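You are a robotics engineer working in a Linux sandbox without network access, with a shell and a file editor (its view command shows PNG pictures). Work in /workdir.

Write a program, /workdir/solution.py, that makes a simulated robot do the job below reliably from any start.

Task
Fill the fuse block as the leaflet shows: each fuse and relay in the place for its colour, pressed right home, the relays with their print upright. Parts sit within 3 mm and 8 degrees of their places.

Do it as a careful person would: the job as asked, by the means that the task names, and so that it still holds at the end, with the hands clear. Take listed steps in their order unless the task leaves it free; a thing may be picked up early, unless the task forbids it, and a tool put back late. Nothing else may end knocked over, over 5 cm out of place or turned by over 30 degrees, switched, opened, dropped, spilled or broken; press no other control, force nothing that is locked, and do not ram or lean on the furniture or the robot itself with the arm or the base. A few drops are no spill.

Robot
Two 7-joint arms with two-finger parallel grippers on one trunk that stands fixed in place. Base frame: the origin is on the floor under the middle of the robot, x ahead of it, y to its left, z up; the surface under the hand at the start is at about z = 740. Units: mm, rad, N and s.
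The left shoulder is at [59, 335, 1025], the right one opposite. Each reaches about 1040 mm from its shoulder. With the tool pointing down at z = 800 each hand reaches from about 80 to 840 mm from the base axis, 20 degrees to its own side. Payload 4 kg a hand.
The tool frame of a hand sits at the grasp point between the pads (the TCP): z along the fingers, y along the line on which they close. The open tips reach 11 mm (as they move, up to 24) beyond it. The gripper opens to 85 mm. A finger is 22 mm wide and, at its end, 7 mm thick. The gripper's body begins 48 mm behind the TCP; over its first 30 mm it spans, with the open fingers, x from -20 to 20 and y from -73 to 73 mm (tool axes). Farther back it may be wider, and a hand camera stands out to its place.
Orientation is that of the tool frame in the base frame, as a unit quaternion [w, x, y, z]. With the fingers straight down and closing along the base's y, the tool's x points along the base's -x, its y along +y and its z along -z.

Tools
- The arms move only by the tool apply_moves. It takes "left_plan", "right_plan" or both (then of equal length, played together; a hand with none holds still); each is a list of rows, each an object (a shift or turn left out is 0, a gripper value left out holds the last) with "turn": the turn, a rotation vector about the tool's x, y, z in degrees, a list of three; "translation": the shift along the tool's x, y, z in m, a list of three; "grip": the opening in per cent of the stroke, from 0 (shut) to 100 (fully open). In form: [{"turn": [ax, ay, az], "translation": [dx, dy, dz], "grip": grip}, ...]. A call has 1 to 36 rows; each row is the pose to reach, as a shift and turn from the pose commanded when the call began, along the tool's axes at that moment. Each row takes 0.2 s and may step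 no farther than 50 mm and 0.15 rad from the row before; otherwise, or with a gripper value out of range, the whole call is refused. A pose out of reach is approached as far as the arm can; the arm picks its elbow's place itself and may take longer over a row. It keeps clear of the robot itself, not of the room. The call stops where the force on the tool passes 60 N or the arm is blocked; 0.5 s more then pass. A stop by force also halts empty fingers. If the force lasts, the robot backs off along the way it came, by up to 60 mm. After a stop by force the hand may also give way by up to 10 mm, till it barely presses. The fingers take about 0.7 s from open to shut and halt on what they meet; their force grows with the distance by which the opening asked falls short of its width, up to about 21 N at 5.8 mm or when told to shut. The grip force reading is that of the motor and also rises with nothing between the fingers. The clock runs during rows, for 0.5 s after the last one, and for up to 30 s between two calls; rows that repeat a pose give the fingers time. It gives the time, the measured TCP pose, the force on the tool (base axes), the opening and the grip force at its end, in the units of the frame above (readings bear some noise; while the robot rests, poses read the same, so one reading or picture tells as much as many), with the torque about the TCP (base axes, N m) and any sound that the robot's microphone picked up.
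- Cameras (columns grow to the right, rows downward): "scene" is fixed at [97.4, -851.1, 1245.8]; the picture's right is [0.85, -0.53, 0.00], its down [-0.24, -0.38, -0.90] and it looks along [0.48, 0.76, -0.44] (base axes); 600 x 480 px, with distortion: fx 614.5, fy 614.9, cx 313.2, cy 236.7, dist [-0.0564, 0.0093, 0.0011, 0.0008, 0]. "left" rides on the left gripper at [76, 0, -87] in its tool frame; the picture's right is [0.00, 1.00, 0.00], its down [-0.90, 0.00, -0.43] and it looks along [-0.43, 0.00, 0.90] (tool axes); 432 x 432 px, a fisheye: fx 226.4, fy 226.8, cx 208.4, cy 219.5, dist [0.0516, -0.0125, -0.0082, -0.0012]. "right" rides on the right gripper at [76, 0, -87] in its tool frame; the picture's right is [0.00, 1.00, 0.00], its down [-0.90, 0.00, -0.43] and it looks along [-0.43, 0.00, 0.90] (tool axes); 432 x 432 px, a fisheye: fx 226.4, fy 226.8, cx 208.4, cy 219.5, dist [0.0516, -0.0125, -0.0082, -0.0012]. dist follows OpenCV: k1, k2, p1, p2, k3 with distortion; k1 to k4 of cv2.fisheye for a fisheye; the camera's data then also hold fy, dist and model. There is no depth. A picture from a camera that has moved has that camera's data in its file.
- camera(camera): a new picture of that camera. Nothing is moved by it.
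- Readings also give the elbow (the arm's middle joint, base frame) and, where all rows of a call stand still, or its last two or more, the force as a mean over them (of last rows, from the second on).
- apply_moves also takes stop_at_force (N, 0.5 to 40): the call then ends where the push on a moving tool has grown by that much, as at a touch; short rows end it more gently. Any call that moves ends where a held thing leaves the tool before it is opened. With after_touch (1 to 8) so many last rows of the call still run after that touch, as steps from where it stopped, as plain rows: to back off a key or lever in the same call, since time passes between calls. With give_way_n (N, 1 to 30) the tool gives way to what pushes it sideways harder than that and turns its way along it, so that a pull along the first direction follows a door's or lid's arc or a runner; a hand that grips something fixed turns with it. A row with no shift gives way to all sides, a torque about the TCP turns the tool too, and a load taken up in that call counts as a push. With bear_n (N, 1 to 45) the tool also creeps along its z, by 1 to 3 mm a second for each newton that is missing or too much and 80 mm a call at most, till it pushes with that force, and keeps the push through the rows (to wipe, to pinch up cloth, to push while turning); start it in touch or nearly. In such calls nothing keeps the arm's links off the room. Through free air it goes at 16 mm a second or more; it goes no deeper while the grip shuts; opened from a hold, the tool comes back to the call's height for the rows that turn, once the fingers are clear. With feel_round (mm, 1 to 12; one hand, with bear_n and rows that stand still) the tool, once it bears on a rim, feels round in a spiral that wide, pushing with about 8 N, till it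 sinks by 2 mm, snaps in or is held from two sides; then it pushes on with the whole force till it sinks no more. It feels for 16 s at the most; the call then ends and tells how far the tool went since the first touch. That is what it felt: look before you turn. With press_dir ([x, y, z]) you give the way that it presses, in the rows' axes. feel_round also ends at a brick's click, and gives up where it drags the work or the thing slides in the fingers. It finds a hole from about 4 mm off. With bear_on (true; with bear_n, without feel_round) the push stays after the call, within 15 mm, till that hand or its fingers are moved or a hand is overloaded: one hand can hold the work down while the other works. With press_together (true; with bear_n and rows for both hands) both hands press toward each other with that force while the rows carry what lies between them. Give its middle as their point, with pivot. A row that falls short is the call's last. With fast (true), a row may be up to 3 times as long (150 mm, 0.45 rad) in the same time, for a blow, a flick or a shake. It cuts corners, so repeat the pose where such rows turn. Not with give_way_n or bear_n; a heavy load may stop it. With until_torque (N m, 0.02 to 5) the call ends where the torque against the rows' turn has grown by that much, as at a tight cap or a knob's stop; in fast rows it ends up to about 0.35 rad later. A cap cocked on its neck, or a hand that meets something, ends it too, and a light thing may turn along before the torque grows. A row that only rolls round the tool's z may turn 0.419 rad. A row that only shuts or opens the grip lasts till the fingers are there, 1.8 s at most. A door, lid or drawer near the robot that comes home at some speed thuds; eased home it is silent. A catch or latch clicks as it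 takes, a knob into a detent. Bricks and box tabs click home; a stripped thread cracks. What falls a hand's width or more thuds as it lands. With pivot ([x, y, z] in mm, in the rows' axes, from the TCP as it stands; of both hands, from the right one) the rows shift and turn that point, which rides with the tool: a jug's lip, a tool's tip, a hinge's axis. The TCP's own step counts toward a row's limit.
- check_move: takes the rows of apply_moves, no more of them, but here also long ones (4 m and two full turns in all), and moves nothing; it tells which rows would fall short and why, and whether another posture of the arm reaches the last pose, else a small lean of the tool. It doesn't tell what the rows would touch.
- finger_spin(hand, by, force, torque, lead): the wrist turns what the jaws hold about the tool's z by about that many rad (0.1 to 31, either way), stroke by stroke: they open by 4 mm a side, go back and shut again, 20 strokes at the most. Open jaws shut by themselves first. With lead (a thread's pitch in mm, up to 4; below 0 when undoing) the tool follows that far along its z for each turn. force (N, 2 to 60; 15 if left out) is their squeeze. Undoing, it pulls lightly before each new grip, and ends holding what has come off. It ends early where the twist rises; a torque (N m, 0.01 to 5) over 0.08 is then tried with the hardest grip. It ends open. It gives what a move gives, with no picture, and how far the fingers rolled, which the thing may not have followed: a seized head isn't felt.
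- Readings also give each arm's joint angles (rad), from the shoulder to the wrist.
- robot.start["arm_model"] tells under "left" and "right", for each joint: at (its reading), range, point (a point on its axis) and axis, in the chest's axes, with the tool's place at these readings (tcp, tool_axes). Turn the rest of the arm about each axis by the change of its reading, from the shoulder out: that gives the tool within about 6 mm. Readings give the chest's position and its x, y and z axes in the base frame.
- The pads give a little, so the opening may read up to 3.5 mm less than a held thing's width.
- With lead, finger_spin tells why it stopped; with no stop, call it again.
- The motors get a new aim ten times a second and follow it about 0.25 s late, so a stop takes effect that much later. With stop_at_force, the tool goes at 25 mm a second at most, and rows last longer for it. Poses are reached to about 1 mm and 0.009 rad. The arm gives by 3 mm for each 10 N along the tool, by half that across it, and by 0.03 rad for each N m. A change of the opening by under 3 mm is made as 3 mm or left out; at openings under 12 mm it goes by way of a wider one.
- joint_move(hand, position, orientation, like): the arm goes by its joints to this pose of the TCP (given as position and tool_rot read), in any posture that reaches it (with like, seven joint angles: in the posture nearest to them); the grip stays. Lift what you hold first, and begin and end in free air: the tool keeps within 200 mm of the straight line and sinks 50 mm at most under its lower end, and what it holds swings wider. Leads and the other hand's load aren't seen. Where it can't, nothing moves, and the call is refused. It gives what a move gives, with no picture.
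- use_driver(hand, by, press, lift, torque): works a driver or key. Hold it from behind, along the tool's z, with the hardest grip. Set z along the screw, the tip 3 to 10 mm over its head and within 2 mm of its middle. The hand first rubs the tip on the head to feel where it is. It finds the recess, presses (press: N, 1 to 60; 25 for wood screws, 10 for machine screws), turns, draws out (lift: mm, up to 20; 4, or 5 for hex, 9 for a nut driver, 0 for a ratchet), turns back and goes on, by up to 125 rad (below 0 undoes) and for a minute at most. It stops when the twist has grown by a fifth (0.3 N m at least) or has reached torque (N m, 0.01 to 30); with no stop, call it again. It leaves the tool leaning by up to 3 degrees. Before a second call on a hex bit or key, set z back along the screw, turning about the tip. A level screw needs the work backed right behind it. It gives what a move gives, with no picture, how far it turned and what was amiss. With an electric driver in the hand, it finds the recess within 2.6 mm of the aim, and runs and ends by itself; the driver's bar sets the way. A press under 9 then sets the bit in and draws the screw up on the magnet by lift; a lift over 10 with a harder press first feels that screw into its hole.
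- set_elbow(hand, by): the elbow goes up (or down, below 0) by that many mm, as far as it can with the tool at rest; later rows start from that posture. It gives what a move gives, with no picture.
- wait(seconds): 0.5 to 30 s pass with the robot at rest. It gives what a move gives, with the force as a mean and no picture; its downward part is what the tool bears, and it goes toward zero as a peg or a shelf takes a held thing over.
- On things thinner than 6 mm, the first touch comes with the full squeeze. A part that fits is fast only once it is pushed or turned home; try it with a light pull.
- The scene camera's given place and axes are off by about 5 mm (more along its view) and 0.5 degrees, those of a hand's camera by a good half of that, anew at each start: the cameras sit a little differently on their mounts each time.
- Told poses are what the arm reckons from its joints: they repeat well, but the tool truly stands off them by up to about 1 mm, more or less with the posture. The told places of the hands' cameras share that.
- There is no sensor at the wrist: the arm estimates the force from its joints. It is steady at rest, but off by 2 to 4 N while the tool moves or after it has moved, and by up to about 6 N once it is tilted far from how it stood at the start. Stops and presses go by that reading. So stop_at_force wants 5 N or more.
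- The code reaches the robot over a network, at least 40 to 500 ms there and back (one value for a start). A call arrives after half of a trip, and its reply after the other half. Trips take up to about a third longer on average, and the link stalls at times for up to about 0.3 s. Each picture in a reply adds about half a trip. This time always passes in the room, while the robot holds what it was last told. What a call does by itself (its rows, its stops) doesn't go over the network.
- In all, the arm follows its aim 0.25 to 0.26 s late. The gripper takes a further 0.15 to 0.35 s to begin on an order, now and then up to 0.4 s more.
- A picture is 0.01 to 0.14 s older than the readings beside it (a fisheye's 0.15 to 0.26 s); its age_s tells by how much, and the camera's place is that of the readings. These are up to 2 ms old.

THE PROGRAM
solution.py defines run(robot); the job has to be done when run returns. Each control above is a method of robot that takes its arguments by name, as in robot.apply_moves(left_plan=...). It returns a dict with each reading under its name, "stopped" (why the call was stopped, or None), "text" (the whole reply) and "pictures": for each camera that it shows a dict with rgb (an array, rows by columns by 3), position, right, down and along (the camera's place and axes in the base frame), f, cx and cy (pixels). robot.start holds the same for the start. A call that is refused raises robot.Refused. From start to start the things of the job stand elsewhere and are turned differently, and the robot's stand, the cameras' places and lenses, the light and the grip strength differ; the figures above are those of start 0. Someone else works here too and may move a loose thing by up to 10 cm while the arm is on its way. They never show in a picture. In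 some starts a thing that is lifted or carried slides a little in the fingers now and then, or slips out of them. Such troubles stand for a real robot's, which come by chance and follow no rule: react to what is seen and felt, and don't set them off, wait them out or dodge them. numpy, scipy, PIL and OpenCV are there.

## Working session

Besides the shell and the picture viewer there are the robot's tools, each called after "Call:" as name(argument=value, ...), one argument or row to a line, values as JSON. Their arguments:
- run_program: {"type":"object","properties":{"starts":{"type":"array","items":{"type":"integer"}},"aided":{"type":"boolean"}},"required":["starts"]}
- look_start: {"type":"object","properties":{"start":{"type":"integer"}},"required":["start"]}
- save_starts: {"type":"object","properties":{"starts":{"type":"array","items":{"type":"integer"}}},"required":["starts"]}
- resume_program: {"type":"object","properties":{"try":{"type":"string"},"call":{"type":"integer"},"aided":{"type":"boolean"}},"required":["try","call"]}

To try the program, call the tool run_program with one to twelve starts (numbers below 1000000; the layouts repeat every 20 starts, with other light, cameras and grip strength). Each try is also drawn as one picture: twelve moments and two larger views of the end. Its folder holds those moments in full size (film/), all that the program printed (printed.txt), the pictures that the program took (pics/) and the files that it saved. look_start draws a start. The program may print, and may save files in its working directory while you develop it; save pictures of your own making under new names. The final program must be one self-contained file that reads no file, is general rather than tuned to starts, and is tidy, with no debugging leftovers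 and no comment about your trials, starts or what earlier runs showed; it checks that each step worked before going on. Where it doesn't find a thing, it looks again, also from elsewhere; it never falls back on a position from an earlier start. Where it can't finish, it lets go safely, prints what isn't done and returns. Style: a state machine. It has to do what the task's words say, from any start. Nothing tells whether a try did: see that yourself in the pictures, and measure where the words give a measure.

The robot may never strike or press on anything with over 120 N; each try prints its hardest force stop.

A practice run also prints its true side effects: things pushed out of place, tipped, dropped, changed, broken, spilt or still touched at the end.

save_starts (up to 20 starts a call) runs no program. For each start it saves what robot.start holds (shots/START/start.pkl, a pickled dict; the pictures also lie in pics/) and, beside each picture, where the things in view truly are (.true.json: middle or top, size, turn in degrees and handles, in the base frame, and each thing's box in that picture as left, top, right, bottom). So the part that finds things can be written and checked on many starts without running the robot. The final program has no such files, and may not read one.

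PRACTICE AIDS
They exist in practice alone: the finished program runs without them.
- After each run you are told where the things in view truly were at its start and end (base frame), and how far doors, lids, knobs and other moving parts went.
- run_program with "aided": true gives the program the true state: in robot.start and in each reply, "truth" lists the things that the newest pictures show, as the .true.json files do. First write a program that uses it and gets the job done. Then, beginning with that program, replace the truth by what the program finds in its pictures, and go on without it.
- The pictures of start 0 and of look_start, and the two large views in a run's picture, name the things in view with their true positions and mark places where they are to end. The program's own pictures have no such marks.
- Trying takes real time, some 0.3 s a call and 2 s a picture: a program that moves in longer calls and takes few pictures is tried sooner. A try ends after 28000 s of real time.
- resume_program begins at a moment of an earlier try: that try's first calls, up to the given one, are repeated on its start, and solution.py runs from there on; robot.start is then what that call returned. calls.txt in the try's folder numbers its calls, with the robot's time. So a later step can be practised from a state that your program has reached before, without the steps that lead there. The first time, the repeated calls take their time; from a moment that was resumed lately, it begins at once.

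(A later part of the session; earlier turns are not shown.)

View /workdir/leaflet_check.png

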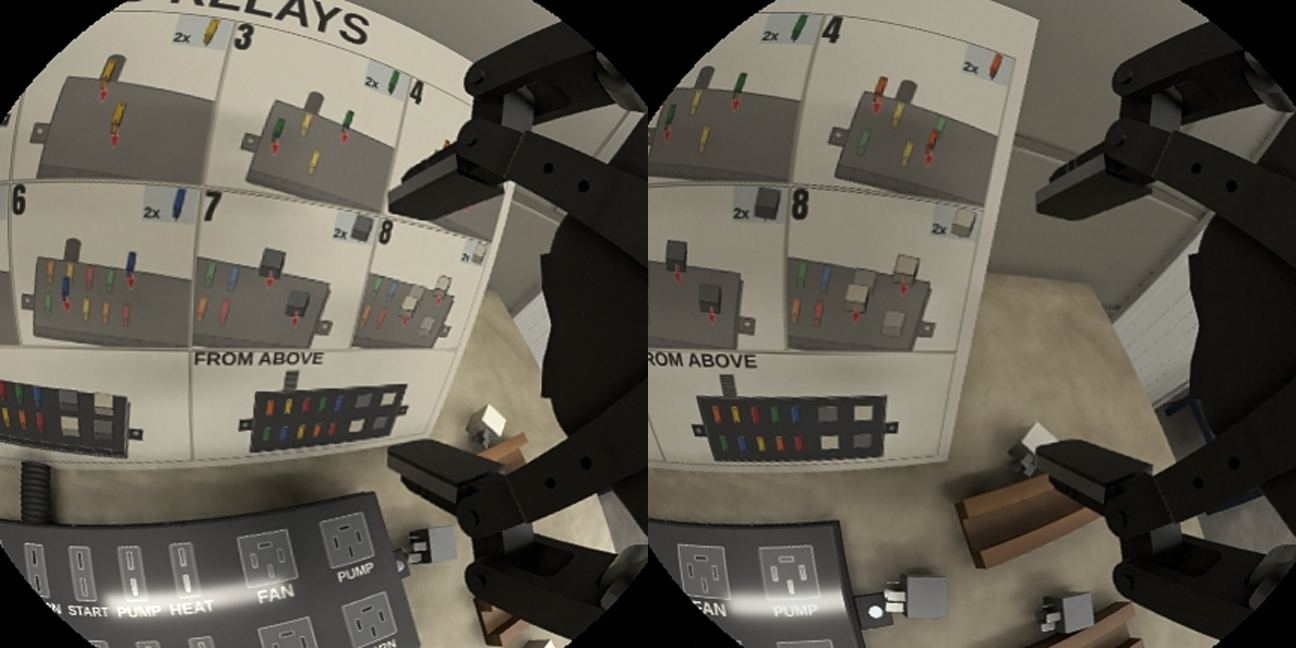

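```bash
cd /workdir && sed -n 520,1000p solution.py
```

```text
            try:
                self._by_joints(goal, like)
                return
            except Refusal:
                if not splits:
                    raise
        halfway = self.raised(Pose((places[0] + places[-1]) / 2 - UP * swing[:, 2].min() / 4, way[6].rot))
        between = self.chain.solve(halfway, (self.angles + like) / 2)
        self.travel(halfway, self.chain.posture(halfway, like) if between is None else between, splits - 1)
        self.travel(goal, like, splits - 1)

    def _skimming(self, ground, *goals):
        """Poses from here by way of the goals, each as low as the ground and a gentle slope allow."""
        poses = [self.aim, *self._lines(goals, 20)]
        least = np.array([pose.pos[2] - ground.room(self.outline(pose)) + CARRY_ROOM for pose in poses])
        apart = np.abs(np.subtract.outer(range(len(poses)), range(len(poses))))
        heights = (least - 10 * (apart - 1).clip(0)).max(1)
        return [self.chain.within_reach(pose.at_height(z)) for pose, z in zip(poses, heights)]

    def carry(self, goal, ground):
        """Bring the load to a pose low over the ground, so that it can't fall far.

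        It crosses the table with the fingers down. A large turn is made first, by the joints so that the elbow
        stays up, and away from the table's edge and the leaflet.
        """
        first, last = (Pose(pose.pos, turned_onto(pose.rot[:, 2], -UP) @ pose.rot) for pose in (self.aim, goal))
        first.pos[0] = np.clip(first.pos[0], self.front - 160, self.front)
        like = self.chain.posture(last, self.angles)
        if abs(like[6] - self.chain.posture(first, self.angles)[6]) > 0.8 or turn_between(self.aim, first) > 25:
            self.move(*self._skimming(ground, first), step=24)
            swing = heading(self.chain.wrist(last)) - heading(self.chain.wrist(first))
            first = Pose(self.aim.pos, about("z", -swing) @ last.rot)
            like = self.chain.posture(first, like)
            lack = CARRY_ROOM - min(ground.room(self.outline(pose)) for pose in self._joint_way(like))
            if lack > 3:
                self.rise(lack)
            self._by_joints(Pose(self.aim.pos, first.rot), like)
        self.move(*self._skimming(ground, first, last, goal), goal, step=24)

    def look(self):
        return View(self.robot.camera(camera=self.hand)["pictures"][self.hand], self)


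# ------------------------------------------------------------------ the block

# The block's frame lies in its top face, midway between the rows, with x toward the far row.
BLOCK_HEIGHT = 34.0
BLOCK_BOXES = [((-64, 56), (-140, 140), (-34, 0)), ((-70, 62), (-144, 144), (-34, -29)),
               ((-16, 8), (-167, 167), (-34, -30)), ((-9, 1), (-162, 162), (-34, -26)),
               ((56, 98), (81, 102), (-34, -7))]
SOCKETS = [(kind, np.array([x, y, 0.0])) for x in (-29, 29)
           for kind, columns in (("fuse", (118, 87, 56, 25, -6)), ("relay", (-56, -110))) for y in columns]
SLOTS = {"fuse": [(-8.1, 0, 9.4, 2.2), (8.1, 0, 9.4, 2.2)],
         "relay": [(0, -8.4, 7.6, 2.2), (0, 8.4, 7.6, 2.2), (-8.4, 0, 7.6, 2.2), (8.4, 0, 2.2, 7.6)]}
SOCKET_SIZE = {"fuse": (33.0, 13.6), "relay": (32.0, 32.0)}


def draw_block(points):
    """Brightness of the empty block's top at these points of its frame."""
    x, y = points[..., 0], points[..., 1]
    image = np.full(x.shape, 55, np.float32)

    def paint(at_x, at_y, size_x, size_y, value):
        image[(np.abs(x - at_x) < size_x / 2) & (np.abs(y - at_y) < size_y / 2)] = value

    for kind, (at_x, at_y, _) in SOCKETS:
        size = np.array(SOCKET_SIZE[kind])
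        paint(at_x, at_y, *size, 150)
        paint(at_x, at_y, *(size - 1), 90)
        paint(at_x - 25, at_y, 7, 27, 130)
        for dx, dy, size_x, size_y in SLOTS[kind]:
            paint(at_x + dx, at_y + dy, size_x + 1.2, size_y + 1.2, 130)
            paint(at_x + dx, at_y + dy, size_x, size_y, 15)
    return image


def block_template(pose, x_range, y_range, step, blur):
    """A picture of the empty block's top about this pose of its frame."""
    fine = 5
    pad = step * (fine - 1) / fine / 2
    image = draw_block(plane_grid(pose, np.add(x_range, (-pad, pad)), np.add(y_range, (-pad, pad)), step / fine))
    image = cv2.resize(image, None, fx=1 / fine, fy=1 / fine, interpolation=cv2.INTER_AREA)
    return cv2.GaussianBlur(image, (0, 0), blur)


SOCKET_RANGES = {kind: np.outer(np.ceil(np.divide(size, 2)) + 2, (-1, 1)) for kind, size in SOCKET_SIZE.items()}
SOCKET_TEMPLATES = {kind: block_template(Pose(middle), *SOCKET_RANGES[kind], 0.5, 0.3) for kind, middle in SOCKETS[4:6]}


def grey(image):
    return np.asarray(image, np.float32).mean(-1)


def peak(scores):
    """Place (row, column) of the highest score, to a fraction of a cell, and that score."""
    row, column = np.unravel_index(np.argmax(scores), scores.shape)
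    if not (0 < row < scores.shape[0] - 1 and 0 < column < scores.shape[1] - 1):
        return np.array([row, column], float), -1.0
    shift = [(a - c) / (2 * (a - 2 * b + c) - 1e-9)
             for a, b, c in (scores[row - 1:row + 2, column], scores[row, column - 1:column + 2])]
    return np.array([row, column]) + shift, float(scores[row, column])


def spot_block(views, table):
    """Rough pose of the block, from the pattern of its sockets; None if it isn't seen."""
    step, best, best_score = 2.0, None, 0.3

    def detail(image):
        image = np.log(image + 20)
        return np.clip(image - cv2.GaussianBlur(image, (0, 0), 5), -0.25, 0.25)

    points = plane_grid(Pose([0, 0, table + BLOCK_HEIGHT]), (150, 950), (-600, 600), step)
    maps = []
    for view in views:
        image, seen = view.sample(points)
        maps.append(detail(grey(image)) * cv2.erode(seen.astype(np.uint8), np.ones((5, 5))))
        # A faint grain keeps blank areas from matching anything.
        maps[-1][::2, ::2] += 0.02
    upright = detail(block_template(Pose(), (-170, 170), (-170, 170), step, 0.8))
    middle = upright.shape[0] // 2
    for yaw in range(-30, 31, 3):
        extent = np.abs(corners(((-58, 58), (-134, 134), (0,))) @ about("z", yaw).T).max(0)[:2] // step
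        rows, columns = (slice(middle - int(half), middle + int(half) + 1) for half in extent)
        turned = cv2.warpAffine(upright, cv2.getRotationMatrix2D((middle, middle), yaw, 1), upright.shape)
        template = turned[rows, columns]
        for image in maps:
            place, score = peak(cv2.matchTemplate(image, template, cv2.TM_CCOEFF_NORMED))
            if score > best_score:
                best, best_score = Pose(points[0, 0] + [*(place + extent) * step, 0], about("z", yaw)), score
    return best


def sight_sockets(view, block, numbers, reach):
    """The pixels at which this view shows the middles of those of these sockets that are empty, by socket number."""
    step, found = 0.5, {}
    for number in numbers:
        kind, middle = SOCKETS[number]
        spot = block * Pose(middle)
        distance = np.linalg.norm(spot.pos - view.camera.pos)
        if view.camera.pos[2] - spot.pos[2] < 0.55 * distance:
            continue
        image, seen = view.sample(plane_grid(spot, *(SOCKET_RANGES[kind] + (-reach, reach)), step))
        border = int(reach / step)
        if not seen[border:-border, border:-border].all():
            continue
        blur = 0.9 * distance / view.focal[0] / step
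        template = cv2.GaussianBlur(SOCKET_TEMPLATES[kind], (0, 0), blur)
        place, score = peak(cv2.matchTemplate(grey(image), template, cv2.TM_CCOEFF_NORMED))
        if score > 0.7:
            found[number] = view.project(spot([*(place * step - reach), 0]))
    return found


def fit_block(views, block, reach, mount_error=()):
    """The empty block's place and turn on its level, and the camera's mounting error if a first guess of that is given.

    None if too few sockets are seen within this reach of their expected places.
    """
    sights = [(view, sight_sockets(view, block, range(len(SOCKETS)), reach)) for view in views]
    sights = [(view, np.array([SOCKETS[n][1] for n in found]), np.array(list(found.values())))
              for view, found in sights if found]
    if sum(len(pixels) for _, _, pixels in sights) < (20 if len(mount_error) else 2):
        return None

    def placed(values):
        return block.nudged([values[0], values[1], 0, 0, 0, values[2]])

    def misses(values):
        pose, own = placed(values), values[3:]
        terms = [(view.project(pose(points), view.told.nudged(own) if len(own) else None) - pixels).ravel()
                 for view, points, pixels in sights]
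        return np.concatenate(terms + [own * np.repeat([0.1, 1.0], len(own) // 2)])

    fit = least_squares(misses, np.r_[np.zeros(3), mount_error], loss="soft_l1", f_scale=0.5, x_scale=1.0)
    return placed(fit.x), fit.x[3:]


# ------------------------------------------------------------------ colours and edges

FUSE_HUES = {"yellow": 50.0, "green": 135.0, "orange": 22.0, "red": 0.0, "blue": 220.0}
RELAY_COLOURS = ("grey", "white")
TABLE_COLOUR = np.float32([1.06, 1.0, 0.88])


def kind_of(colour):
    return "relay" if colour in RELAY_COLOURS else "fuse"


def ramp(values, start, end):
    """0 at start, 1 at end and beyond."""
    return np.clip((values - start) / (end - start), 0, 1)


def blurred(image, sigma):
    return cv2.GaussianBlur(image, (0, 0), sigma)


def tint_of(colours):
    """Red and blue against green, as logarithms."""
    logs = np.log(np.asarray(colours, np.float32) + 2)
    return logs[..., ::2] - logs[..., 1:2]


def table_tint(views, block):
    """The tint that the bare table has in these views, all of one camera."""
    points = plane_grid(block * Pose([0, 0, -BLOCK_HEIGHT]), (-210, -90), (-400, 400), 5.0)
    return np.median(np.vstack([tint_of(values[seen]) for values, seen in (view.sample(points) for view in views)]), 0)


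def picked(image, columns, rows):
    """An image's values at a grid of pixel places."""
    return cv2.remap(image, np.asarray(columns, np.float32), np.asarray(rows, np.float32), cv2.INTER_LINEAR)


class Sight:
    """What a view shows: how like each colour every pixel is, and which way its edges run.

    Its maps are kept as small whole numbers, since a survey holds dozens of sights.
    """

    def __init__(self, view, tint, block):
        self.view = view
        on_block = view.silhouette(block(surface_points(BLOCK_BOXES[0], 30.0)))
        image = view.rgb.astype(np.float32)
        balanced = self._balance(blurred(image, 0.6), tint, (view.clear > 0) & ~on_block)
        self.percent = {name: cv2.convertScaleAbs(values * view.clear, alpha=100)
                        for name, values in self._likeness(balanced, on_block).items()}
        sharp = 1000 * self._edges(image) * view.clear[..., None]
        self.edges_per_mille = [blurred(sharp, 0.7).astype(np.int16), blurred(2 * sharp, 1.8).astype(np.int16)]

    @staticmethod
    def _balance(image, tint, off_block):
        """The picture in the light that falls on the table nearby."""
        table = (np.linalg.norm(tint_of(image) - tint, axis=-1) < 0.07) & off_block
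        usual = np.exp([tint[0], 0, tint[1]]) * (np.median(image[table, 1]) if table.sum() > 500 else 130.0)
        weight = (table & (image[..., 1] > 0.5 * usual[1])).astype(np.float32)[..., None]
        small = blurred(cv2.resize(np.dstack([image * weight, weight]), None, fx=0.25, fy=0.25,
                                   interpolation=cv2.INTER_AREA), 5)
        light = (small[..., :3] + 0.02 * usual) / (small[..., 3:] + 0.02)
        return image / cv2.resize(light.astype(np.float32), image.shape[1::-1]) * TABLE_COLOUR

    @staticmethod
    def _likeness(balanced, on_block):
        hue, saturation, value = cv2.split(cv2.cvtColor(balanced, cv2.COLOR_RGB2HSV))
        lit = ramp(value, 0.12, 0.25)

        def near(wanted, spread):
            return ramp(np.abs(wrap(hue - wanted)), 1.6 * spread, spread)

        # Glare makes colours pale but bright, and overexposure turns yellow greenish.
        vivid = saturation * np.maximum(value, 1)
        like = {name: near(FUSE_HUES[name], spread) * ramp(vivid, least, least + 0.15) * lit
                for name, spread, least in (("green", 25, 0.2), ("red", 8, 0.25), ("blue", 20, 0.2))}
        like["yellow"] = ramp(hue, 37, 42) * ramp(hue, 78, 70) * ramp(vivid, 0.33, 0.48) * lit
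        like["orange"] = (near(FUSE_HUES["orange"], 8)
                          * ramp(saturation + 0.3 * value, 0.8, 0.95) * ramp(value, 0.3, 0.5))
        like["wood"] = near(27, 9) * ramp(saturation, 0.2, 0.3) * (1 - like["orange"])
        like["metal"] = ramp(saturation, 0.14, 0.08)
        like["grey"] = (ramp(saturation, 0.13, 0.07) * ramp(value, 1.3, 1.1)
                        * ramp(value - np.float32(0.3) * on_block, 0.25, 0.45))
        like["white"] = ramp(saturation, 0.17, 0.11) * ramp(value, 1.05, 1.2)
        like["bright"] = balanced.mean(-1)
        return like

    @staticmethod
    def _edges(image):
        """Edge strength against its surroundings, as a vector at twice the gradient's angle."""
        bright = image.mean(-1, keepdims=True)
        channels = blurred(2.5 * image - 1.5 * bright, 0.6) / (blurred(bright, 3)[..., None] + 15)
        dx, dy = (cv2.Scharr(channels, cv2.CV_32F, *order) / 32 for order in ((1, 0), (0, 1)))
        energy = (dx * dx + dy * dy).mean(-1)
        doubled = np.dstack([(dx * dx - dy * dy).mean(-1), 2 * (dx * dy).mean(-1)])
        return doubled / np.sqrt((energy + 1e-8) * (blurred(energy, 2.5) + 0.015 ** 2))[..., None]

    def like(self, colour, columns, rows):
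        return picked(self.percent[colour], columns, rows) / np.float32(100)

    def around(self, colour, point):
        """How like the colour the picture is in a ring just outside a part at this point."""
        radius = 26 * self.view.focal[0] / np.linalg.norm(point - self.view.camera.pos)
        ring = self.view.project(point) + radius * np.array([level(turn)[:2] for turn in range(0, 360, 15)])
        return float(self.like(colour, *ring.T).mean())

    def shows(self, point, slant=1.0):
        """Whether the point is in plain sight, at no more than this slant from below the camera."""
        way = point - self.view.camera.pos
        return math.hypot(*way[:2]) < -slant * way[2] and bool(self.view.sample(point[None, None])[1][0, 0])


# ------------------------------------------------------------------ models

class Model:
    """A thing made of boxes and flat metal pins. The first box is its coloured body, which hides what is behind."""

    def __init__(self, boxes, spacing=3.0, pins=()):
        self.boxes = [np.array(box, float) for box in (*boxes, *pins)]
        self.body = self.boxes[0]
        self.pin_box = np.array([np.min(pins, (0, 2)), np.max(pins, (0, 2))]).T if pins else None
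        self.outline = np.vstack([corners(box) for box in self.boxes])
        samples = []
        for box in self.boxes:
            for axis in np.flatnonzero(box[:, 1] > box[:, 0]):
                count = math.ceil(np.ptp(box[axis]) / spacing)
                marks = [sorted(set(ends)) for ends in box]
                marks[axis] = np.linspace(*box[axis], 2 * count + 1)[1::2]
                piece = np.eye(3)[axis] * np.ptp(box[axis]) / count
                samples += [(*point, *piece) for point in itertools.product(*marks)]
        samples = np.unique(np.round(samples, 2), axis=0).astype(np.float32)
        self.points, along = samples[:, :3], samples[:, 3:]
        self.inside = corners([low + (high - low) * np.array([0.12, 0.5, 0.88]) for low, high in self.body])
        self.metal = np.array([np.mean(pin, 1) + (0, 0, shift) for pin in pins for shift in (-1, 3)]).reshape(-1, 3)
        self.samples = [np.float32([*points.T, np.ones(len(points))])
                        for points in (self.points, self.points + along / 4, self.inside, self.metal)]

    def hidden(self, points, eyes):
        """For each eye and point (in the model's frame), whether the body stands between them."""
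        enter, leave = np.float32(0), np.float32(np.inf)
        for eye, point, ends in zip(np.float32(eyes.T), np.float32(points.T), np.float32(self.body + (0.3, -0.3))):
            way = eye[:, None] - point + 1e-6
            low, high = (ends[0] - point) / way, (ends[1] - point) / way
            enter, leave = np.maximum(enter, np.minimum(low, high)), np.minimum(leave, np.maximum(low, high))
        return enter < leave

    def evidence(self, colour, sights, places, rots, coarse=False):
        """For many poses at once: the length of edge found, the length in sight, and how well the colours fit."""
        found, shown, paint, metal = np.zeros((4, len(places)))
        for sight in sights:
            view = sight.view
            carries = np.dstack([view.camera.rot.T @ rots, view.camera.local(places)]).astype(np.float32)
            starts, ends, inside, pins = (view.through_lens(*carries.transpose(1, 0, 2) @ points)
                                          for points in self.samples)
            eyes = np.einsum("nji,nj->ni", rots, view.camera.pos - places)
            du, dv = ends[0] - starts[0], ends[1] - starts[1]
            squared = du * du + dv * dv + 1e-6
            edges = picked(sight.edges_per_mille[coarse], *starts)
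            weight = np.sqrt(squared) * (picked(view.clear, *starts) & ~self.hidden(self.points, eyes))
            millimetres = 4 * np.linalg.norm(eyes, axis=1) / view.focal[0]
            match = (edges[..., 0] * (dv * dv - du * du) - edges[..., 1] * (2 * du * dv)) / squared
            found += millimetres * (weight * match).sum(1) / 1000
            shown += millimetres * weight.sum(1)
            paint += sight.like(colour, *inside).mean(1)
            if len(self.metal):
                metal += ((sight.like("metal", *pins) - 0.4) * ~self.hidden(self.metal, eyes)).mean(1)
        return np.array([found, shown, paint, metal]) / len(sights)

    def score(self, colour, sights, places, rots, coarse=False):
        found, shown, paint, metal = self.evidence(colour, sights, places, rots, coarse)
        return (found - 0.25 * shown) / (2 * np.ptp(self.body, 1).sum()) + paint + 0.15 * metal


def plates(middles, z_range):
    """Flat pins, each given as its middle's x and y and its sizes along them."""
    return [((x - size_x / 2, x + size_x / 2), (y - size_y / 2, y + size_y / 2), z_range)
            for x, y, size_x, size_y in middles]


# A part's frame lies in the middle of its body, with z toward the pins. In its socket x points to the far row.
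PARTS = {"fuse": Model([((-14.5, 14.5), (-4, 4), (-10.8, 10.8))],
                       pins=plates([(-8.1, 0, 8, 0), (8.1, 0, 8, 0)], (10.8, 23.6))),
         "relay": Model([((-14, 14), (-14, 14), (-12.6, 12.6))],
                        pins=plates([(0, -8.4, 6.3, 0), (0, 8.4, 6.3, 0), (-8.4, 0, 6.3, 0), (8.4, 0, 0, 6.3)],
                                    (12.6, 24.4)))}
STANDS = [Model([((-length, length), (-26, 26), (0, 21))]
                + [((-length, length), (y, y), (21, 21)) for y in rails], spacing=6.0)
          for length, rails in ((92, (-13, -3.3, 3.3, 13)), (62, (-12.5, 12.5)))]


def moved_by(pose, moves):
    """Places and orientations after each move: a shift and a turn about the pose's own place, along the base's axes."""
    return pose.pos + moves[:, :3], Rotation.from_rotvec(moves[:, 3:], degrees=True).as_matrix() @ pose.rot


def climb(score, pose, steps, rounds=14):
    """The best pose near this one and its score, by trying ever finer mixtures of the steps, which are moves."""
    random = np.random.default_rng(0)
    steps = np.asarray(steps, float)
    tries, size, best = 12 * len(steps), 1.0, -math.inf
    for _ in range(rounds):
        amounts = random.normal(size=(tries, len(steps))) * (random.random((tries, len(steps))) < 0.6)
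        amounts[0] = 0
        places, rots = moved_by(pose, size * amounts @ steps)
        scores = score(places, rots)
        top = int(np.argmax(scores))
        pose, best = Pose(places[top], rots[top]), scores[top]
        size *= 0.6 if top == 0 else 0.9
    return pose, float(best)


SLIDING = np.diag([1.5, 1.5, 0, 0, 0, 4.0])[[0, 1, 5]]
FREE = np.diag([1.0, 1.0, 1.5, 5.0, 5.0, 3.0])


def nearest_sights(sights, point, count=6):
    """The sights that show this point best."""
    showing = [sight for sight in sights if sight.shows(point, 1.1)]
    return sorted(showing, key=lambda sight: np.linalg.norm(sight.view.camera.pos - point))[:count]


def likeness_from_above(sights, points, colours):
    """Mean likeness to each colour on a level grid, over the sights that look steeply onto it."""
    total = np.zeros((*points.shape[:2], len(colours)), np.float32)
    weights = np.full(points.shape[:2], 0.3, np.float32)
    for sight in sights:
        camera = sight.view.camera.pos
        radius = camera[2] - points[0, 0, 2]
        weight = ramp(np.hypot(*(points - camera)[..., :2].transpose(2, 0, 1)), 1.1 * radius, 0.7 * radius)
        if not weight.any():
            continue
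        window = ndimage.find_objects((weight > 0).astype(int))[0]
        pixels = cv2.split(np.float32(sight.view.project(points[window])))
        weight = weight[window] * picked(sight.view.clear, *pixels)
        weights[window] += weight
        total[window] += weight[..., None] * np.dstack([sight.like(name, *pixels) for name in colours])
    return total / weights[..., None]


def find_stands(sights, area):
    """Model and pose of each wooden stand in an area, a level grid on the table at a 2 mm step."""
    wood = likeness_from_above(sights, area + (0, 0, 14), ["wood"])[..., 0] - 0.35
    guesses = []
    for model, yaw in itertools.product(STANDS, range(0, 180, 6)):
        local = np.abs(Pose(rot=about("z", yaw)).local(plane_grid(Pose(), (-112, 112), (-112, 112), 2.0)))
        outside = (local[..., :2] - model.body[:2, 1]).max(-1)
        kernel = np.select([outside < 0, outside < 12], [1 / (outside < 0).sum(), -0.4 / (outside < 0).sum()])
        fit = cv2.filter2D(wood, -1, kernel.astype(np.float32), borderType=cv2.BORDER_REPLICATE)
        for cell in np.argwhere((fit > 0.25) & (fit == cv2.dilate(fit, np.ones((25, 25))))):
            pose = Pose(area[tuple(cell)], about("z", yaw))
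            guesses.append((fit[tuple(cell)] * model.body[0, 1] ** 0.3, model, pose))
    stands = []
    for _, model, pose in sorted(guesses, key=lambda guess: -guess[0]):
        core = pose(model.inside * (0.6, 0, 1))
        if any(box_distance(other.local(core), taken.body).min() < 5 for taken, other in stands):
            continue
        seeing = nearest_sights(sights, pose.pos, 8)
        if seeing:
            stands.append(fit_stand(model, pose, seeing))
    return stands


def fit_stand(model, pose, sights):
    """Model and pose of the stand that lies about here; its edges tell which of the two kinds it is."""
    def settled(model, pose, size):
        return climb(lambda places, rots: model.score("wood", sights, places, rots, size > 1), pose,
                     SLIDING * (1, 1, 1, 1, 1, 0.3) * size, 8)[0]

    pose = settled(model, pose, 1.5)
    places = pose(np.outer(np.arange(-40, 41, 2), (1, 0, 0)))
    found, shown = np.array([each.evidence("wood", sights, places, np.tile(pose.rot, (len(places), 1, 1)))[:2]
                             for each in STANDS]).transpose(1, 0, 2)
    kind, index = np.unravel_index(np.argmax(found - 0.25 * shown), found.shape)
    return STANDS[kind], settled(STANDS[kind], Pose(places[index], pose.rot), 0.5)


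# ------------------------------------------------------------------ loose parts

PINS_DOWN = np.diag([1.0, -1.0, -1.0])
PINS_AHEAD = np.array([[0.0, 0, 1], [1, 0, 0], [0, 1, 0]])
# The ways in which a part can rest: its orientation, the turn after which it looks the same, and its least height.
# A fuse stays upright only in a stand or a socket.
ATTITUDES = {"fuse": [(about("y", 3) @ PINS_AHEAD, 360, 4.3), (PINS_DOWN, 180, 31.6),
                      (PINS_AHEAD @ about("z", 90), 360, 14.5), (np.eye(3), 180, 10.8)],
             "relay": [(PINS_AHEAD, 360, 14.0), (PINS_DOWN, 90, 24.4), (np.eye(3), 90, 12.6)]}
LEANS = [(turned_onto(up, UP), 360, 12.0)
         for up in ((0, 1, 1), (0, 1, -1), (1, 0, 1), (1, 0, -1), (1, 1, 0), (1, -1, 0))]
LEAST_SCORE = {"fuse": 0.65, "relay": 0.85}
SURE_SCORE = 1.15


class Part:
    """A loose fuse or relay, as last seen."""

    def __init__(self, colour, pose, score=0.0):
        self.colour, self.kind, self.pose, self.score = colour, kind_of(colour), pose, score
        self.model = PARTS[self.kind]
        self.size = np.ptp(self.model.body, 1)

    def __str__(self):
        return f"{self.colour} {self.kind}"

    @property
    def pins(self):
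```

```bash
cd /workdir && sed -n 1000,1535p solution.py | cut -c1-130 | head -c 29500
```

```text
    def pins(self):
        return self.pose.rot[:, 2]

    @property
    def shape(self):
        """Points all over its body and round its pins."""
        return self.pose(np.vstack([surface_points(box, 4.0) for box in (self.model.body, self.model.pin_box)]))


def fit_part(colour, sights, place, table, attitudes, spread):
    """The likeliest ways in which a part of this colour could lie about here, in one of these attitudes."""
    model, guesses = PARTS[kind_of(colour)], []
    shifts = np.arange(-spread, spread + 1, 3.0)
    for attitude, period, least in attitudes:
        heights = table + least + np.arange(0, 62, 4.5)
        near = (heights > place[2] - 8 - model.body[1, 1]) & (heights < place[2] + 9)
        heights = np.union1d(heights[near][:4], heights[:1])
        for sector in range(0, period, 90):
            poses = corners([place[0] + shifts, place[1] + shifts, heights, range(sector, sector + 90, 15)])
            rots = Rotation.from_euler("z", poses[:, 3:], degrees=True).as_matrix() @ attitude
            scores = model.score(colour, sights[:4], poses[:, :3], rots, coarse=True)
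            top = np.argmax(scores)
            guesses.append((scores[top], Pose(poses[top, :3], rots[top])))
    guesses = sorted(guesses, key=lambda guess: -guess[0])[:6]
    return [refine_part(Part(colour, pose), sights, table) for _, pose in guesses]


def best_loose(parts, seats):
    """The most convincing of these parts that isn't one that is home in one of the seats; None if there is none."""
    loose = [part for part in parts if all(np.linalg.norm(part.pose.pos - seat) > 8 for seat in seats)]
    return max(loose, key=lambda part: part.score, default=None)


def at_rest(part):
    """The orientation nearest to a part's own in which it can rest, and its middle's height over what it rests on."""
    attitude, _, least = max(ATTITUDES[part.kind], key=lambda way: np.abs(way[0][2]) @ np.abs(part.pose.rot[2]))
    up = np.abs(attitude[2]) * np.sign(part.pose.rot[2] + 1e-9)
    if part.kind == "fuse" and abs(up[1]) > 0.9:
        up[2] = attitude[2, 2]
    return turned_onto(part.pose.rot @ up, UP) @ part.pose.rot, part.model.body[2, 1] if up[2] > 0.9 else least


def refine_part(part, sights, table):
    """The same part, fitted closely. It may lean or lie raised only where the pictures clearly say so."""
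    def score(places, rots, coarse=False):
        sunk = table - places[:, 2] - (rots[:, 2] @ part.model.outline.T).min(1)
        return part.model.score(part.colour, sights, places, rots, coarse) - 0.05 * (sunk - 0.5).clip(0)

    pose, _ = climb(lambda places, rots: score(places, rots, True), part.pose, FREE * 1.3, 5)
    leaning, best = climb(score, pose, FREE * 0.7, 9)
    rot, least = at_rest(Part(part.colour, leaning))
    pose, level_best = climb(score, Pose(leaning.pos, rot), FREE[[0, 1, 2, 5]] * 0.6, 6)
    if level_best < best - 0.2 and turn_between(pose, leaning) > 5:
        pose, level_best = leaning, best
    if leaning.pos[2] < table + least + 8:
        ray = leaning.pos - np.mean([sight.view.camera.pos for sight in sights], 0)
        lowered = Pose(leaning.pos + ray * (table + least - leaning.pos[2]) / ray[2], rot)
        lying, lying_best = climb(score, lowered, SLIDING * 0.5, 6)
        if lying_best > level_best - 0.25:
            pose = lying
    return Part(part.colour, pose, best - 0.8 * np.mean([sight.around(part.colour, pose.pos) for sight in sights]))


def confirm_part(part, sights, table, seats):
    """The part as these sights show it, at or close to its known place; None if the last doesn't show it there."""
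    seen = best_loose([refine_part(part, sights, table)], seats)
    for attitudes in (ATTITUDES[part.kind], LEANS):
        anew = best_loose(fit_part(part.colour, sights, part.pose.pos, table, attitudes, 9), seats)
        if anew and (not seen or anew.score > seen.score + 0.12):
            seen = anew
    if not seen or seen.score < np.clip(0.6 * part.score, LEAST_SCORE[part.kind], SURE_SCORE):
        return None
    still_there = part.model.score(part.colour, sights[-1:], seen.pose.pos[None], seen.pose.rot[None])[0] > 0.3
    return seen if still_there else None


def fit_held(part, tool, held, sights):
    """A held part's pose in the tool's frame. It stays as reckoned unless it has clearly slid or turned."""
    reckoned = tool * held

    def score(places, rots, coarse=False):
        slid = np.linalg.norm(places - reckoned.pos, axis=1)
        return part.model.score(part.colour, sights, places, rots, coarse) - 0.01 * slid

    x, y, z = tool.rot.T
    steps = np.array([[*x, 0, 0, 0], [*z, 0, 0, 0], [0, 0, 0, *3 * y], [*0.3 * y, 0, 0, 0]])
    _, unmoved = climb(score, reckoned, 0.4 * steps, 4)
    fits = []
    for sector in range(0, 120, 30):
        moves = corners([range(-9, 10, 3), range(-9, 13, 3), range(sector - 15, sector + 15, 5)]) @ steps[:3]
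        places, rots = moved_by(reckoned, moves)
        top = np.argmax(score(places, rots, True))
        pose, _ = climb(lambda places, rots: score(places, rots, True), Pose(places[top], rots[top]), 1.5 * steps, 5)
        pose, best = climb(score, pose, 0.7 * steps, 10)
        fits.append((best - 0.2 * (turn_between(pose, reckoned) > 45), pose))
    best, pose = max(fits, key=lambda fit: fit[0])
    if best < unmoved + 0.15:
        return held
    moved = tool.inverse() * pose
    return Pose(moved.pos * (1, 0, 1), moved.rot)


def find_roll(part, pose, sights, doubt):
    """By how much a relay's pose must be turned about its pins for them to match the sights.

    The pose as given is put at a disadvantage by the doubt.
    """
    scores = [climb(lambda places, rots: part.model.score(part.colour, sights, places, rots),
                    pose * Pose(rot=about("z", roll)), np.eye(6)[:3], 6)[1] for roll in range(0, 360, 90)]
    return 90 * int(np.argmax(np.subtract(scores, (doubt, 0, 0, 0))))


def is_seated(part, sight, block, socket):
    """Whether the sight shows the part's body in its place, and not the empty socket."""
    body = Model([part.model.body])
    _, score = climb(lambda places, rots: body.score(part.colour, [sight], places, rots), part.pose, np.eye(6)[:2], 6)
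    return score > 0.75 and not sight_sockets(sight.view, block, [socket], 4)


def relay_colour(part, sights):
    """Grey or white, by how bright the relay's upper face is against the table."""
    face = plane_grid(Pose(part.pose.pos + UP * 13), (-8, 8), (-8, 8), 4.0)
    values = [np.median(sight.like("bright", *sight.view.project(face).T)) for sight in sights]
    return "white" if np.median(values) > 1.24 else "grey"


def find_parts(sights, area, wanted_area, counts, seats, doubted):
    """What looks like loose parts in an area, with the colours to be counted. At doubted places it scores less."""
    found = []
    for colour, place, _ in sorted(colour_spots(sights, area, wanted_area, list(counts)), key=lambda spot: -spot[2]):
        seeing = nearest_sights(sights, place)
        sure = [part for part in found if part.score > SURE_SCORE]
        if (len(seeing) >= 2 and sum(part.colour == colour for part in sure) < counts[colour]
                and all(box_distance(part.pose.local(place), part.model.body) > 3 for part in sure)):
            part = best_loose(fit_part(colour, seeing, place, area[0, 0, 2], ATTITUDES[kind_of(colour)], 6), seats)
            if not part:
                continue
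            part.score -= 0.3 * sum(math.dist(part.pose.pos[:2], other[:2]) < 15 for other in doubted)
            if part.kind == "relay" and all(each in counts for each in RELAY_COLOURS):
                part.colour = relay_colour(part, seeing)
            found.append(part)
    return found


def best_parts(candidates, counts):
    """The most convincing of these parts: one at each place, and of each colour no more than its count."""
    parts = []
    for part in sorted(candidates, key=lambda part: -part.score):
        if (part.score > LEAST_SCORE[part.kind]
                and sum(other.colour == part.colour for other in parts) < counts[part.colour]
                and all(np.linalg.norm(other.pose.pos - part.pose.pos) > 9 for other in parts)):
            parts.append(part)
    return parts


def colour_spots(sights, area, wanted_area, colours):
    """Places in space over an area (a level grid on the table, at a 2 mm step) that look like each colour."""
    best, best_height = np.zeros((2, *area.shape[:2], len(colours)), np.float32)
    for height in range(4, 76, 7):
        layer = likeness_from_above(sights, area + UP * height, colours)
        layer = (blurred(layer, 3.5) - blurred(layer, 14)).reshape(best.shape) * wanted_area[..., None]
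        best_height[layer > best] = height
        best = np.maximum(best, layer)
    spots = []
    for colour, like, heights in zip(colours, cv2.split(best), cv2.split(best_height)):
        cells = np.argwhere((like > 0.17) & (like == cv2.dilate(like, np.ones((15, 15)))))
        for cell in sorted(map(tuple, cells), key=lambda cell: -like[cell])[:6]:
            spots.append((colour, area[cell] + UP * heights[cell], like[cell]))
    return spots


# ------------------------------------------------------------------ the leaflet

# The sheet's frame lies in the middle of its foot line, with x up the slope and y to the left.
SHEET_SLOPE = 60.0
PLAN_MARKS = [(43.1 + 0.413 * x, -101.2 + 0.413 * y) for _, (x, y, _) in SOCKETS]
STEP_ICONS = [(267, y) for y in (10.5, -90.5, -191.5)] + [(178, y) for y in (111.5, 10.5, -90.5, -191.5)]
COLOURS = (*FUSE_HUES, *RELAY_COLOURS)


def mosaic(views, points):
    """The views blended on a grid of points, each mostly as the nearest camera shows it; plain where none does."""
    weights = 1e-9
    total = weights * np.median(views[0].rgb[views[0].clear > 0])
    for view in views:
        image, seen = view.sample(points)
        weight = (seen * (150 / np.linalg.norm(points - view.camera.pos, axis=-1)) ** 8)[..., None]
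        total, weights = total + image * weight, weights + weight
    return (total / weights).astype(np.float32)


def draw_sheet(step):
    """Brightness of the sheet's lower part: two dark pictures of the block under a row of steps."""
    x, y, _ = plane_grid(Pose(), (8, 188), (-204, 204), step).transpose(2, 0, 1)
    image = np.ones(x.shape, np.float32)
    image[(np.abs(x - 124) < 26) & (np.abs((y - 3) % 101 - 54) < 44)] = 0.6
    image[(np.abs(x - 41.9) < 26.7) & (np.abs(y + 101.1) < 59.7)] = 0.2
    image[(np.abs(x - 49.5 - 0.13 * (y - 101)) < 25) & (np.abs(y - 101 + 0.14 * (x - 49.5)) < 60)] = 0.2
    return blurred(image, 0.8)


def find_leaflet(views, block):
    """Pose of the leaflet's sheet, which stands behind the block; None if it isn't seen."""
    def sheet_at(x, y, yaw):
        return block * Pose([x, y, -BLOCK_HEIGHT], about("z", yaw) @ about("y", -SHEET_SLOPE))

    def likeness(values, step, reach=0):
        points = plane_grid(sheet_at(*values), (8, 188), (-204 - reach, 204 + reach), step)
        return cv2.matchTemplate(grey(mosaic(views, points)), draw_sheet(step), cv2.TM_CCOEFF_NORMED)[0]

    guesses = [(scores.max(), x, 4 * scores.argmax() - 140, yaw)
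               for x, yaw in itertools.product(range(70, 211, 10), range(-12, 13, 4))
               for scores in [likeness((x, 0, yaw), 4, 140)]]
    start = np.array(max(guesses)[1:], float)
    fit = minimize(lambda values: -likeness(values, 2)[0], start, method="Nelder-Mead",
                   options={"initial_simplex": start + np.vstack([np.zeros(3), np.diag([4, 4, 2])]), "xatol": 0.1})
    return sheet_at(*fit.x) if -fit.fun > 0.55 else None


def read_marks(views, sheet, marks, colours):
    """Which of the colours each printed mark has, each colour used once; None if more than one mark is unclear."""
    paper = np.median(mosaic(views, plane_grid(sheet, (20, 75), (-30, 20), 3.0)), (0, 1))
    costs = []
    for x, y in marks:
        patch = mosaic(views, plane_grid(sheet, (x - 4, x + 4), (y - 4, y + 4), 0.5)).reshape(-1, 3) / paper
        strongest = patch[np.argsort(np.ptp(patch, axis=1) / (patch.max(1) + 0.2))[-len(patch) // 4:]].mean(0)
        hue, saturation, _ = cv2.cvtColor(strongest[None, None], cv2.COLOR_RGB2HSV)[0, 0]
        vivid = ramp(saturation, 0.13, 0.3)
        costs.append([abs(wrap(hue - FUSE_HUES[colour])) + 60 * (1 - vivid) if colour in FUSE_HUES
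                      else 60 * vivid + 30 * abs(np.median(patch) - (colour == "white")) for colour in colours])
    rows, columns = linear_sum_assignment(costs)
    return [colours[n] for n in columns] if np.sort(np.array(costs)[rows, columns])[-2] < 30 else None


def read_steps(views, sheet):
    """The sockets to fill, as (number, colour) in the order of the steps; None if it can't be read."""
    plan = read_marks(views, sheet, PLAN_MARKS, 2 * COLOURS)
    steps = read_marks(views, sheet, STEP_ICONS, COLOURS)
    if not plan or not steps or any(kind_of(colour) != kind for colour, (kind, _) in zip(plan, SOCKETS)):
        return None
    return sorted(enumerate(plan), key=lambda job: steps.index(job[1]))


# ------------------------------------------------------------------ grasps

SHEET_BOX = ((0, 310), (-214, 214), (-60, 2))
# What a grasp leads to, and what that costs: a part held by its head goes into its socket, one held by its sides is
# passed to the other hand, and any other is shifted to a free place first.
USES = {"insert": 0.0, "pass": 1.0, "shift": 6.0, "pinch": 7.0, "drag": 12.0}
HEAD_DEPTH = 4.2
DRAG_STEP = 8.0


class Grasp(NamedTuple):
    cost: float
    use: str
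    hand: str
    tool: Pose
    opening: float
    shifts: tuple = ()


def clearance(points, solids):
    """Least distance of each set of points from the solids, each given as a pose and a box."""
    least = np.full(points.shape[:-2], 50.0)
    low, high = points.reshape(-1, *points.shape[-2:]).min(0), points.reshape(-1, *points.shape[-2:]).max(0)
    for pose, box in solids:
        near = box_distance(pose.local((low + high) / 2), box) < 50 + np.linalg.norm(high - low, axis=1) / 2
        if near.any():
            least = np.minimum(least, box_distance(pose.local(points[..., near, :]), box).min(-1))
    return least


def solids_of(parts):
    return [(part.pose, box) for part in parts for box in (part.model.body, part.model.pin_box)]


def ways_to_hold(part):
    """Ways to take a part from above: the tool's orientation, the part's width and height in it, and its best use.

    A part that leans is taken square to its faces, or else pinched with the fingers upright.
    """
    along = int(np.argmax(np.abs(part.pose.rot[2])))
    down = -part.pose.rot[:, along] * np.sign(part.pose.rot[2, along])
    leaning = -down[2] < math.cos(math.radians(8))
    for across, sign in itertools.product({0, 1} - {along}, (1, -1)):
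        closing = sign * part.pose.rot[:, across]
        rot = upright = downward(heading(closing) + 90)
        if leaning:
            rot = np.array([np.cross(closing, down), closing, down]).T
            yield upright, *(part.size @ np.abs(part.pose.rot.T @ upright))[1:], "pinch"
        use = "shift"
        if part.pins @ rot[:, 2] > 0.9 and (across == 1 or part.kind == "relay"):
            use = "insert"
        elif part.pins @ rot[:, 0] > 0.9 and (across == 0 or part.kind == "relay"):
            use = "pass"
        yield rot, part.size[across], part.size[along], use


def fit_fingers(part, rot, width, height, solids, table):
    """Cost, pose and opening of the best grasp with this orientation that has room; None if none has."""
    deepest = min(HEAD_DEPTH, height / 2 - 1.2)
    toward_pins = round(part.pins @ rot[:, 0])
    aheads = np.arange(-6, 7, 3.0) * (1 if toward_pins else 0.5) + 3 * toward_pins
    depths = [depth for depth in deepest - np.array([0, 1.5, 3]) if depth + height / 2 > 5]
    best = None
    for gap in (12, 7):
        options = corners([aheads, (0, gap / 2 - 3, 3 - gap / 2), depths])
        places = part.pose.pos + (options - (0, 0, tip_reach(width))) @ rot.T
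        room = clearance(places[:, None] + hand_points(round(width + gap)) @ rot.T, solids)
        shut = places[:, None] + hand_points(round(width)) @ rot.T
        costs = (0.35 * (5 - room).clip(0) + 0.1 * (12 - gap) + 0.5 * (deepest - options[:, 2])
                 + 0.08 * np.abs(options[:, 0] - 6 * toward_pins) + 0.1 * np.abs(options[:, 1]))
        costs[(room < 1.2) | (clearance(shut, solids) < 0.5) | (shut[..., 2].min(1) < table + 0.8)] = math.inf
        if costs.min() < (best[0] if best else math.inf):
            best = (float(costs.min()), Pose(places[costs.argmin()], rot), width + gap)
    return best


def plan_grasps(part, arms, inserting, solids, table):
    """The grasps of a part that have room and are in reach; inserting names the hands that reach its socket."""
    for rot, width, height, best_use in ways_to_hold(part):
        fitted = fit_fingers(part, rot, width, height, solids, table)
        for hand, arm in arms.items() if fitted else ():
            cost, tool, opening = fitted
            out_of_reach = {"insert": hand not in inserting, "pass": OTHER[hand] not in inserting}
            use = "shift" if out_of_reach.get(best_use) else best_use
            if arm.reaches(tool):
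                stretch = arm.chain.stretch(tool.shifted(UP * 45))
                awkward = stretch / 2000 + 0.05 * max(0, stretch - EASY_STRETCH) + abs(heading(rot[:, 0])) / 900
                yield Grasp(USES[use] + cost + awkward, use, hand, tool, opening)


def viewpoint_beside(above, opening, arm, solids):
    """A pose for a second view of a part, from which the hand comes freely to the pose above the part."""
    points = above(hand_points(opening))
    for turn in (180, 135, -135, 90, -90):
        shift = UP * 8 + 55 * level(heading(above.rot[:, 0]) + turn)
        rooms = clearance(points + np.linspace(0, 1, 6)[:, None, None] * shift, solids)
        if rooms.min() > min(10, rooms[0] - 1) and arm.chain.spans(above.shifted(shift)):
            return above.shifted(shift)
    return above.shifted(UP * 40)


def fingers_on_top(part, arms, solids):
    """An arm and its tool's pose with the shut fingers on top of a part; it leans where it can't stand upright."""
    shape = part.shape
    top = part.pose.at_height(shape[np.linalg.norm((shape - part.pose.pos)[:, :2], axis=1) < 9, 2].max()).pos
    leans = [np.zeros(3)] + [0.35 * level(way) for way in range(0, 360, 45)]
    options, costs = [], []
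    for lean, turn in itertools.product(leans, range(0, 360, 90)):
        rot = from_rotvec(lean) @ downward(heading(part.pins) + turn)
        points = hand_points(0) @ rot.T
        contact = points[points[:, 2] < points[:, 2].min() + 1].mean(0)
        for off in [np.zeros(3)] + [4 * level(way) for way in range(0, 360, 90)]:
            tool = Pose(top + off - contact, rot)
            arm = min(arms.values(), key=lambda arm: (not arm.reaches(tool), arm.chain.stretch(tool)))
            options.append((arm, tool))
            costs.append(100 * (not arm.reaches(tool)) + 3 * lean.any() + 0.8 * off.any()
                         + abs(heading(rot[:, 0])) / 400)
    rooms = clearance(np.array([tool(hand_points(0)) for _, tool in options]), solids)
    return options[np.argmin(costs - np.minimum(rooms, 5) + 10 * (rooms < 1))]


def room_to_grasp(part, solids):
    """The room that the open hand has in its roomiest grasp of a part, with the pins toward the camera if it lies."""
    middle = part.pose.pos + 5 * part.pins * (1, 1, 0)
    return max(clearance(Pose(middle - rot[:, 2] * tip_reach(30), rot)(hand_points(round(width + 12))), solids)
               for rot, width, _, _ in ways_to_hold(part) if part.pins @ rot[:, 0] > -0.5)


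def plan_drag(part, arms, fixed, loose, is_handy, tried):
    """The cheapest way to slide a part under the shut fingers to where it can be grasped; None if there is none.

    At a cost it may brush past fixed things, push other loose parts along or go a way that was tried in vain.
    """
    shape = part.shape
    arm, tool = fingers_on_top(part, arms, fixed + loose)
    fingers, overlap = tool(hand_points(0)), max(0, -clearance(shape, fixed))
    guide = heading(min(fixed, key=lambda solid: clearance(shape, [solid]))[0].rot[:, 0])
    axes = DRAG_STEP * about("z", guide)[:, :2]

    @functools.cache
    def toll(cell):
        shift = axes @ cell
        brush, push = (max(0, -clearance(shape + shift, some)) for some in (fixed, loose))
        if brush > overlap + 3.5 or clearance(fingers + shift, fixed) < 0.5 or not arm.reaches(tool.shifted(shift)):
            return math.inf
        return 0.1 + 0.25 * brush + 0.08 * push + 0.5 * sum(abs(wrap(heading(shift) - way)) < 40 for way in tried)

    queue, reached, best = [(USES["drag"], [(0, 0)], (0, 0))], set(), None
    while queue and len(reached) < 1200 and not (best and best.cost <= queue[0][0]):
        cost, cells, last_step = heapq.heappop(queue)
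        if cells[-1] in reached:
            continue
        reached.add(cells[-1])
        moved = Part(part.colour, part.pose.shifted(axes @ cells[-1]))
        if len(cells) > 2 and is_handy(moved.pose.pos) and (room := room_to_grasp(moved, fixed + loose)) > 1:
            total = cost + max(0, 6 - room) + max(0, -2 * clearance(moved.shape, fixed))
            if not best or total < best.cost:
                best = Grasp(total, "drag", arm.hand, tool, 0.0, tuple(axes @ cell for cell in cells[1:]))
        for step in itertools.product((-1, 0, 1), repeat=2):
            cell = (cells[-1][0] + step[0], cells[-1][1] + step[1])
            if cell not in reached and toll(cell) < math.inf:
                more = toll(cell) * math.hypot(*step) + 0.05 * math.dist(step, last_step)
                heapq.heappush(queue, (cost + more, [*cells, cell], step))
    return best


# ------------------------------------------------------------------ the job

# Places in the block's frame.
MEETING = np.array([-115.0, 0.0, 28.0])
WORK_AREA = ((-236, 230), (-490, 610))
TABLE_AREA = ((-238, 290), (-496, 660))
MEETING_SLOPE = 30.0
SEAT_HEIGHT = {"fuse": 10.2, "relay": 12.6}
PIN_LENGTH = 12.5
DRAG_PUSH = 10.0
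PUSH = 25.0
FIRM_PUSH = 36.0
# Where the pins are set down beside their slots' reckoned place, at one attempt after another.
AIMS = [(0, 0, 0), (0, 0, 0), (3.5, 0, 0), (-3.5, 0, 0), (0, 3.5, 0), (0, -3.5, 0)]
MOST_SETBACKS = 14
MOST_SURVEYS = 3
MOST_STEPS = 700
# A picture or a fit that makes no sense is a setback like any other.
FAULTS = (Trouble, ArithmeticError, LookupError, ValueError, cv2.error)


class Job:
    """The state machine. Each state is a method that does one step, checks it and returns the next state."""

    def __init__(self, robot):
        readings = dict(robot.start)
        self.arms = {hand: Arm(robot, hand, readings) for hand in HANDS}
        self.block = self.sheet = self.block_views = None
        self.blocks, self.tints = {}, {}
        self.offsets = {hand: np.zeros(3) for hand in HANDS}
        self.plan, self.todo, self.put_off, self.filled = [], [], [], {}
        self.parts, self.stands, self.doubted, self.blocked, self.drags = [], [], [], [], []
        self.socket = self.part = self.grasp = None
        self.holder = self.held = self.last_place = None
        self.setbacks = self.misses = self.surveys = 0
        self.pressed, self.jostled = False, set()

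    def run(self):
        state = self.find_block
        for _ in range(MOST_STEPS):
            try:
                state = state()
            except FAULTS as trouble:
                print(f"{state.__name__}: {trouble}")
                self.setbacks += 1
                state = self.recover
            if not state or self.setbacks > MOST_SETBACKS:
                break
        self.finish()

    # ---- what is known

    @property
    def table(self):
        return self.block.pos[2] - BLOCK_HEIGHT

    def over_block(self, x, y, z, camera_heading=0):
        return self.block * Pose([x, y, z], downward(camera_heading))

    def seat(self, socket, hand=None):
        """Pose of a part that is home in this socket, as that hand reckons it."""
        kind, middle = SOCKETS[socket]
        return self.blocks.get(hand, self.block) * Pose(middle + UP * SEAT_HEIGHT[kind], PINS_DOWN)

    def filled_seats(self):
        return [self.seat(socket).pos for socket in self.filled]

    def inserting(self, socket):
        """The hands that reach this socket with ease, or else the nearer one."""
        tool = Pose(self.seat(socket).pos + UP * 45, downward(0))
        stretch = {hand: arm.chain.stretch(tool) for hand, arm in self.arms.items()}
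        return [hand for hand in HANDS if stretch[hand] <= max(EASY_STRETCH + 8, min(stretch.values()))]

    def low_solids(self):
        """The block with what is in it, and the stands."""
        seated = [Part(colour, self.seat(socket)) for socket, colour in self.filled.items()]
        return ([(self.block, box) for box in BLOCK_BOXES] + solids_of(seated)
                + [(pose, model.body) for model, pose in self.stands])

    def fixed_solids(self):
        return self.low_solids() + [(self.sheet, SHEET_BOX)]

    def loose_solids(self, but=None):
        return solids_of(part for part in self.parts if part is not but)

    def best_grasp(self, part):
        """The cheapest way to get this part on its way to the socket in work; None if there is none."""
        fixed, loose = self.fixed_solids(), self.loose_solids(but=part)
        blocked = sum(math.dist(place, part.pose.pos) < 10 for place in self.blocked) > 1
        grasps = () if blocked else plan_grasps(part, self.arms, self.inserting(self.socket), fixed + loose, self.table)
        tried = [way for place, way in self.drags if math.dist(place, part.pose.pos) < 10]
        return (min(grasps, key=lambda grasp: grasp.cost, default=None)
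                or plan_drag(part, self.arms, fixed, loose, self.is_handy, tried))

    def urgency(self, part):
        """A part that is clearly seen is taken first, above all if it lies in the way on the block."""
        on_block = box_distance(self.block.local(part.pose.pos)[:2], BLOCK_BOXES[0][:2]) < 0
        return (part.score > SURE_SCORE) * (1 + 20 * on_block)

    def is_handy(self, place):
        """Whether this place is well within the work area, and well within an arm's reach."""
        tools = [Pose(place + UP * 20 + 15 * level(way), downward(0)) for way in range(0, 360, 90)]
        return (box_distance(self.block.local(place)[:2], WORK_AREA) < -35
                and any(all(map(arm.reaches, tools)) for arm in self.arms.values()))

    def meeting_rots(self, taker):
        """The tool's orientations at the meeting place: of the hand that holds the head, and of the other."""
        ahead = self.block.rot[:, 0]
        along = self.block.rot @ about("x", SIDE[taker] * MEETING_SLOPE) @ (0, -SIDE[taker], 0)
        down = SIDE[taker] * np.cross(ahead, along)
        return np.array([ahead, np.cross(along, ahead), along]).T, np.array([along, np.cross(down, along), down]).T

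    def laying_rot(self):
        """The tool's orientation for laying the held part down: tilted, if it would be left on its edge or its head."""
        side = SIDE[self.holder.hand]
        for tilt, turn in ((0, 180 * (self.held.rot[0, 2] < -0.8)), (35, 0), (35, -90 * side), (58, -90 * side)):
            rot = self.block.rot @ about("x", -side * tilt) @ downward(turn)
            _, face_up, pins_up = rot[2] @ self.held.rot
            if abs(face_up) > 0.5 if self.part.kind == "fuse" else pins_up < 0.6:
                break
        return rot

    def tick_off(self):
        """Count the socket in work as filled and return the next state."""
        self.todo.remove((self.socket, self.part.colour))
        self.filled[self.socket] = self.part.colour
        self.setbacks = self.misses = self.surveys = 0
```

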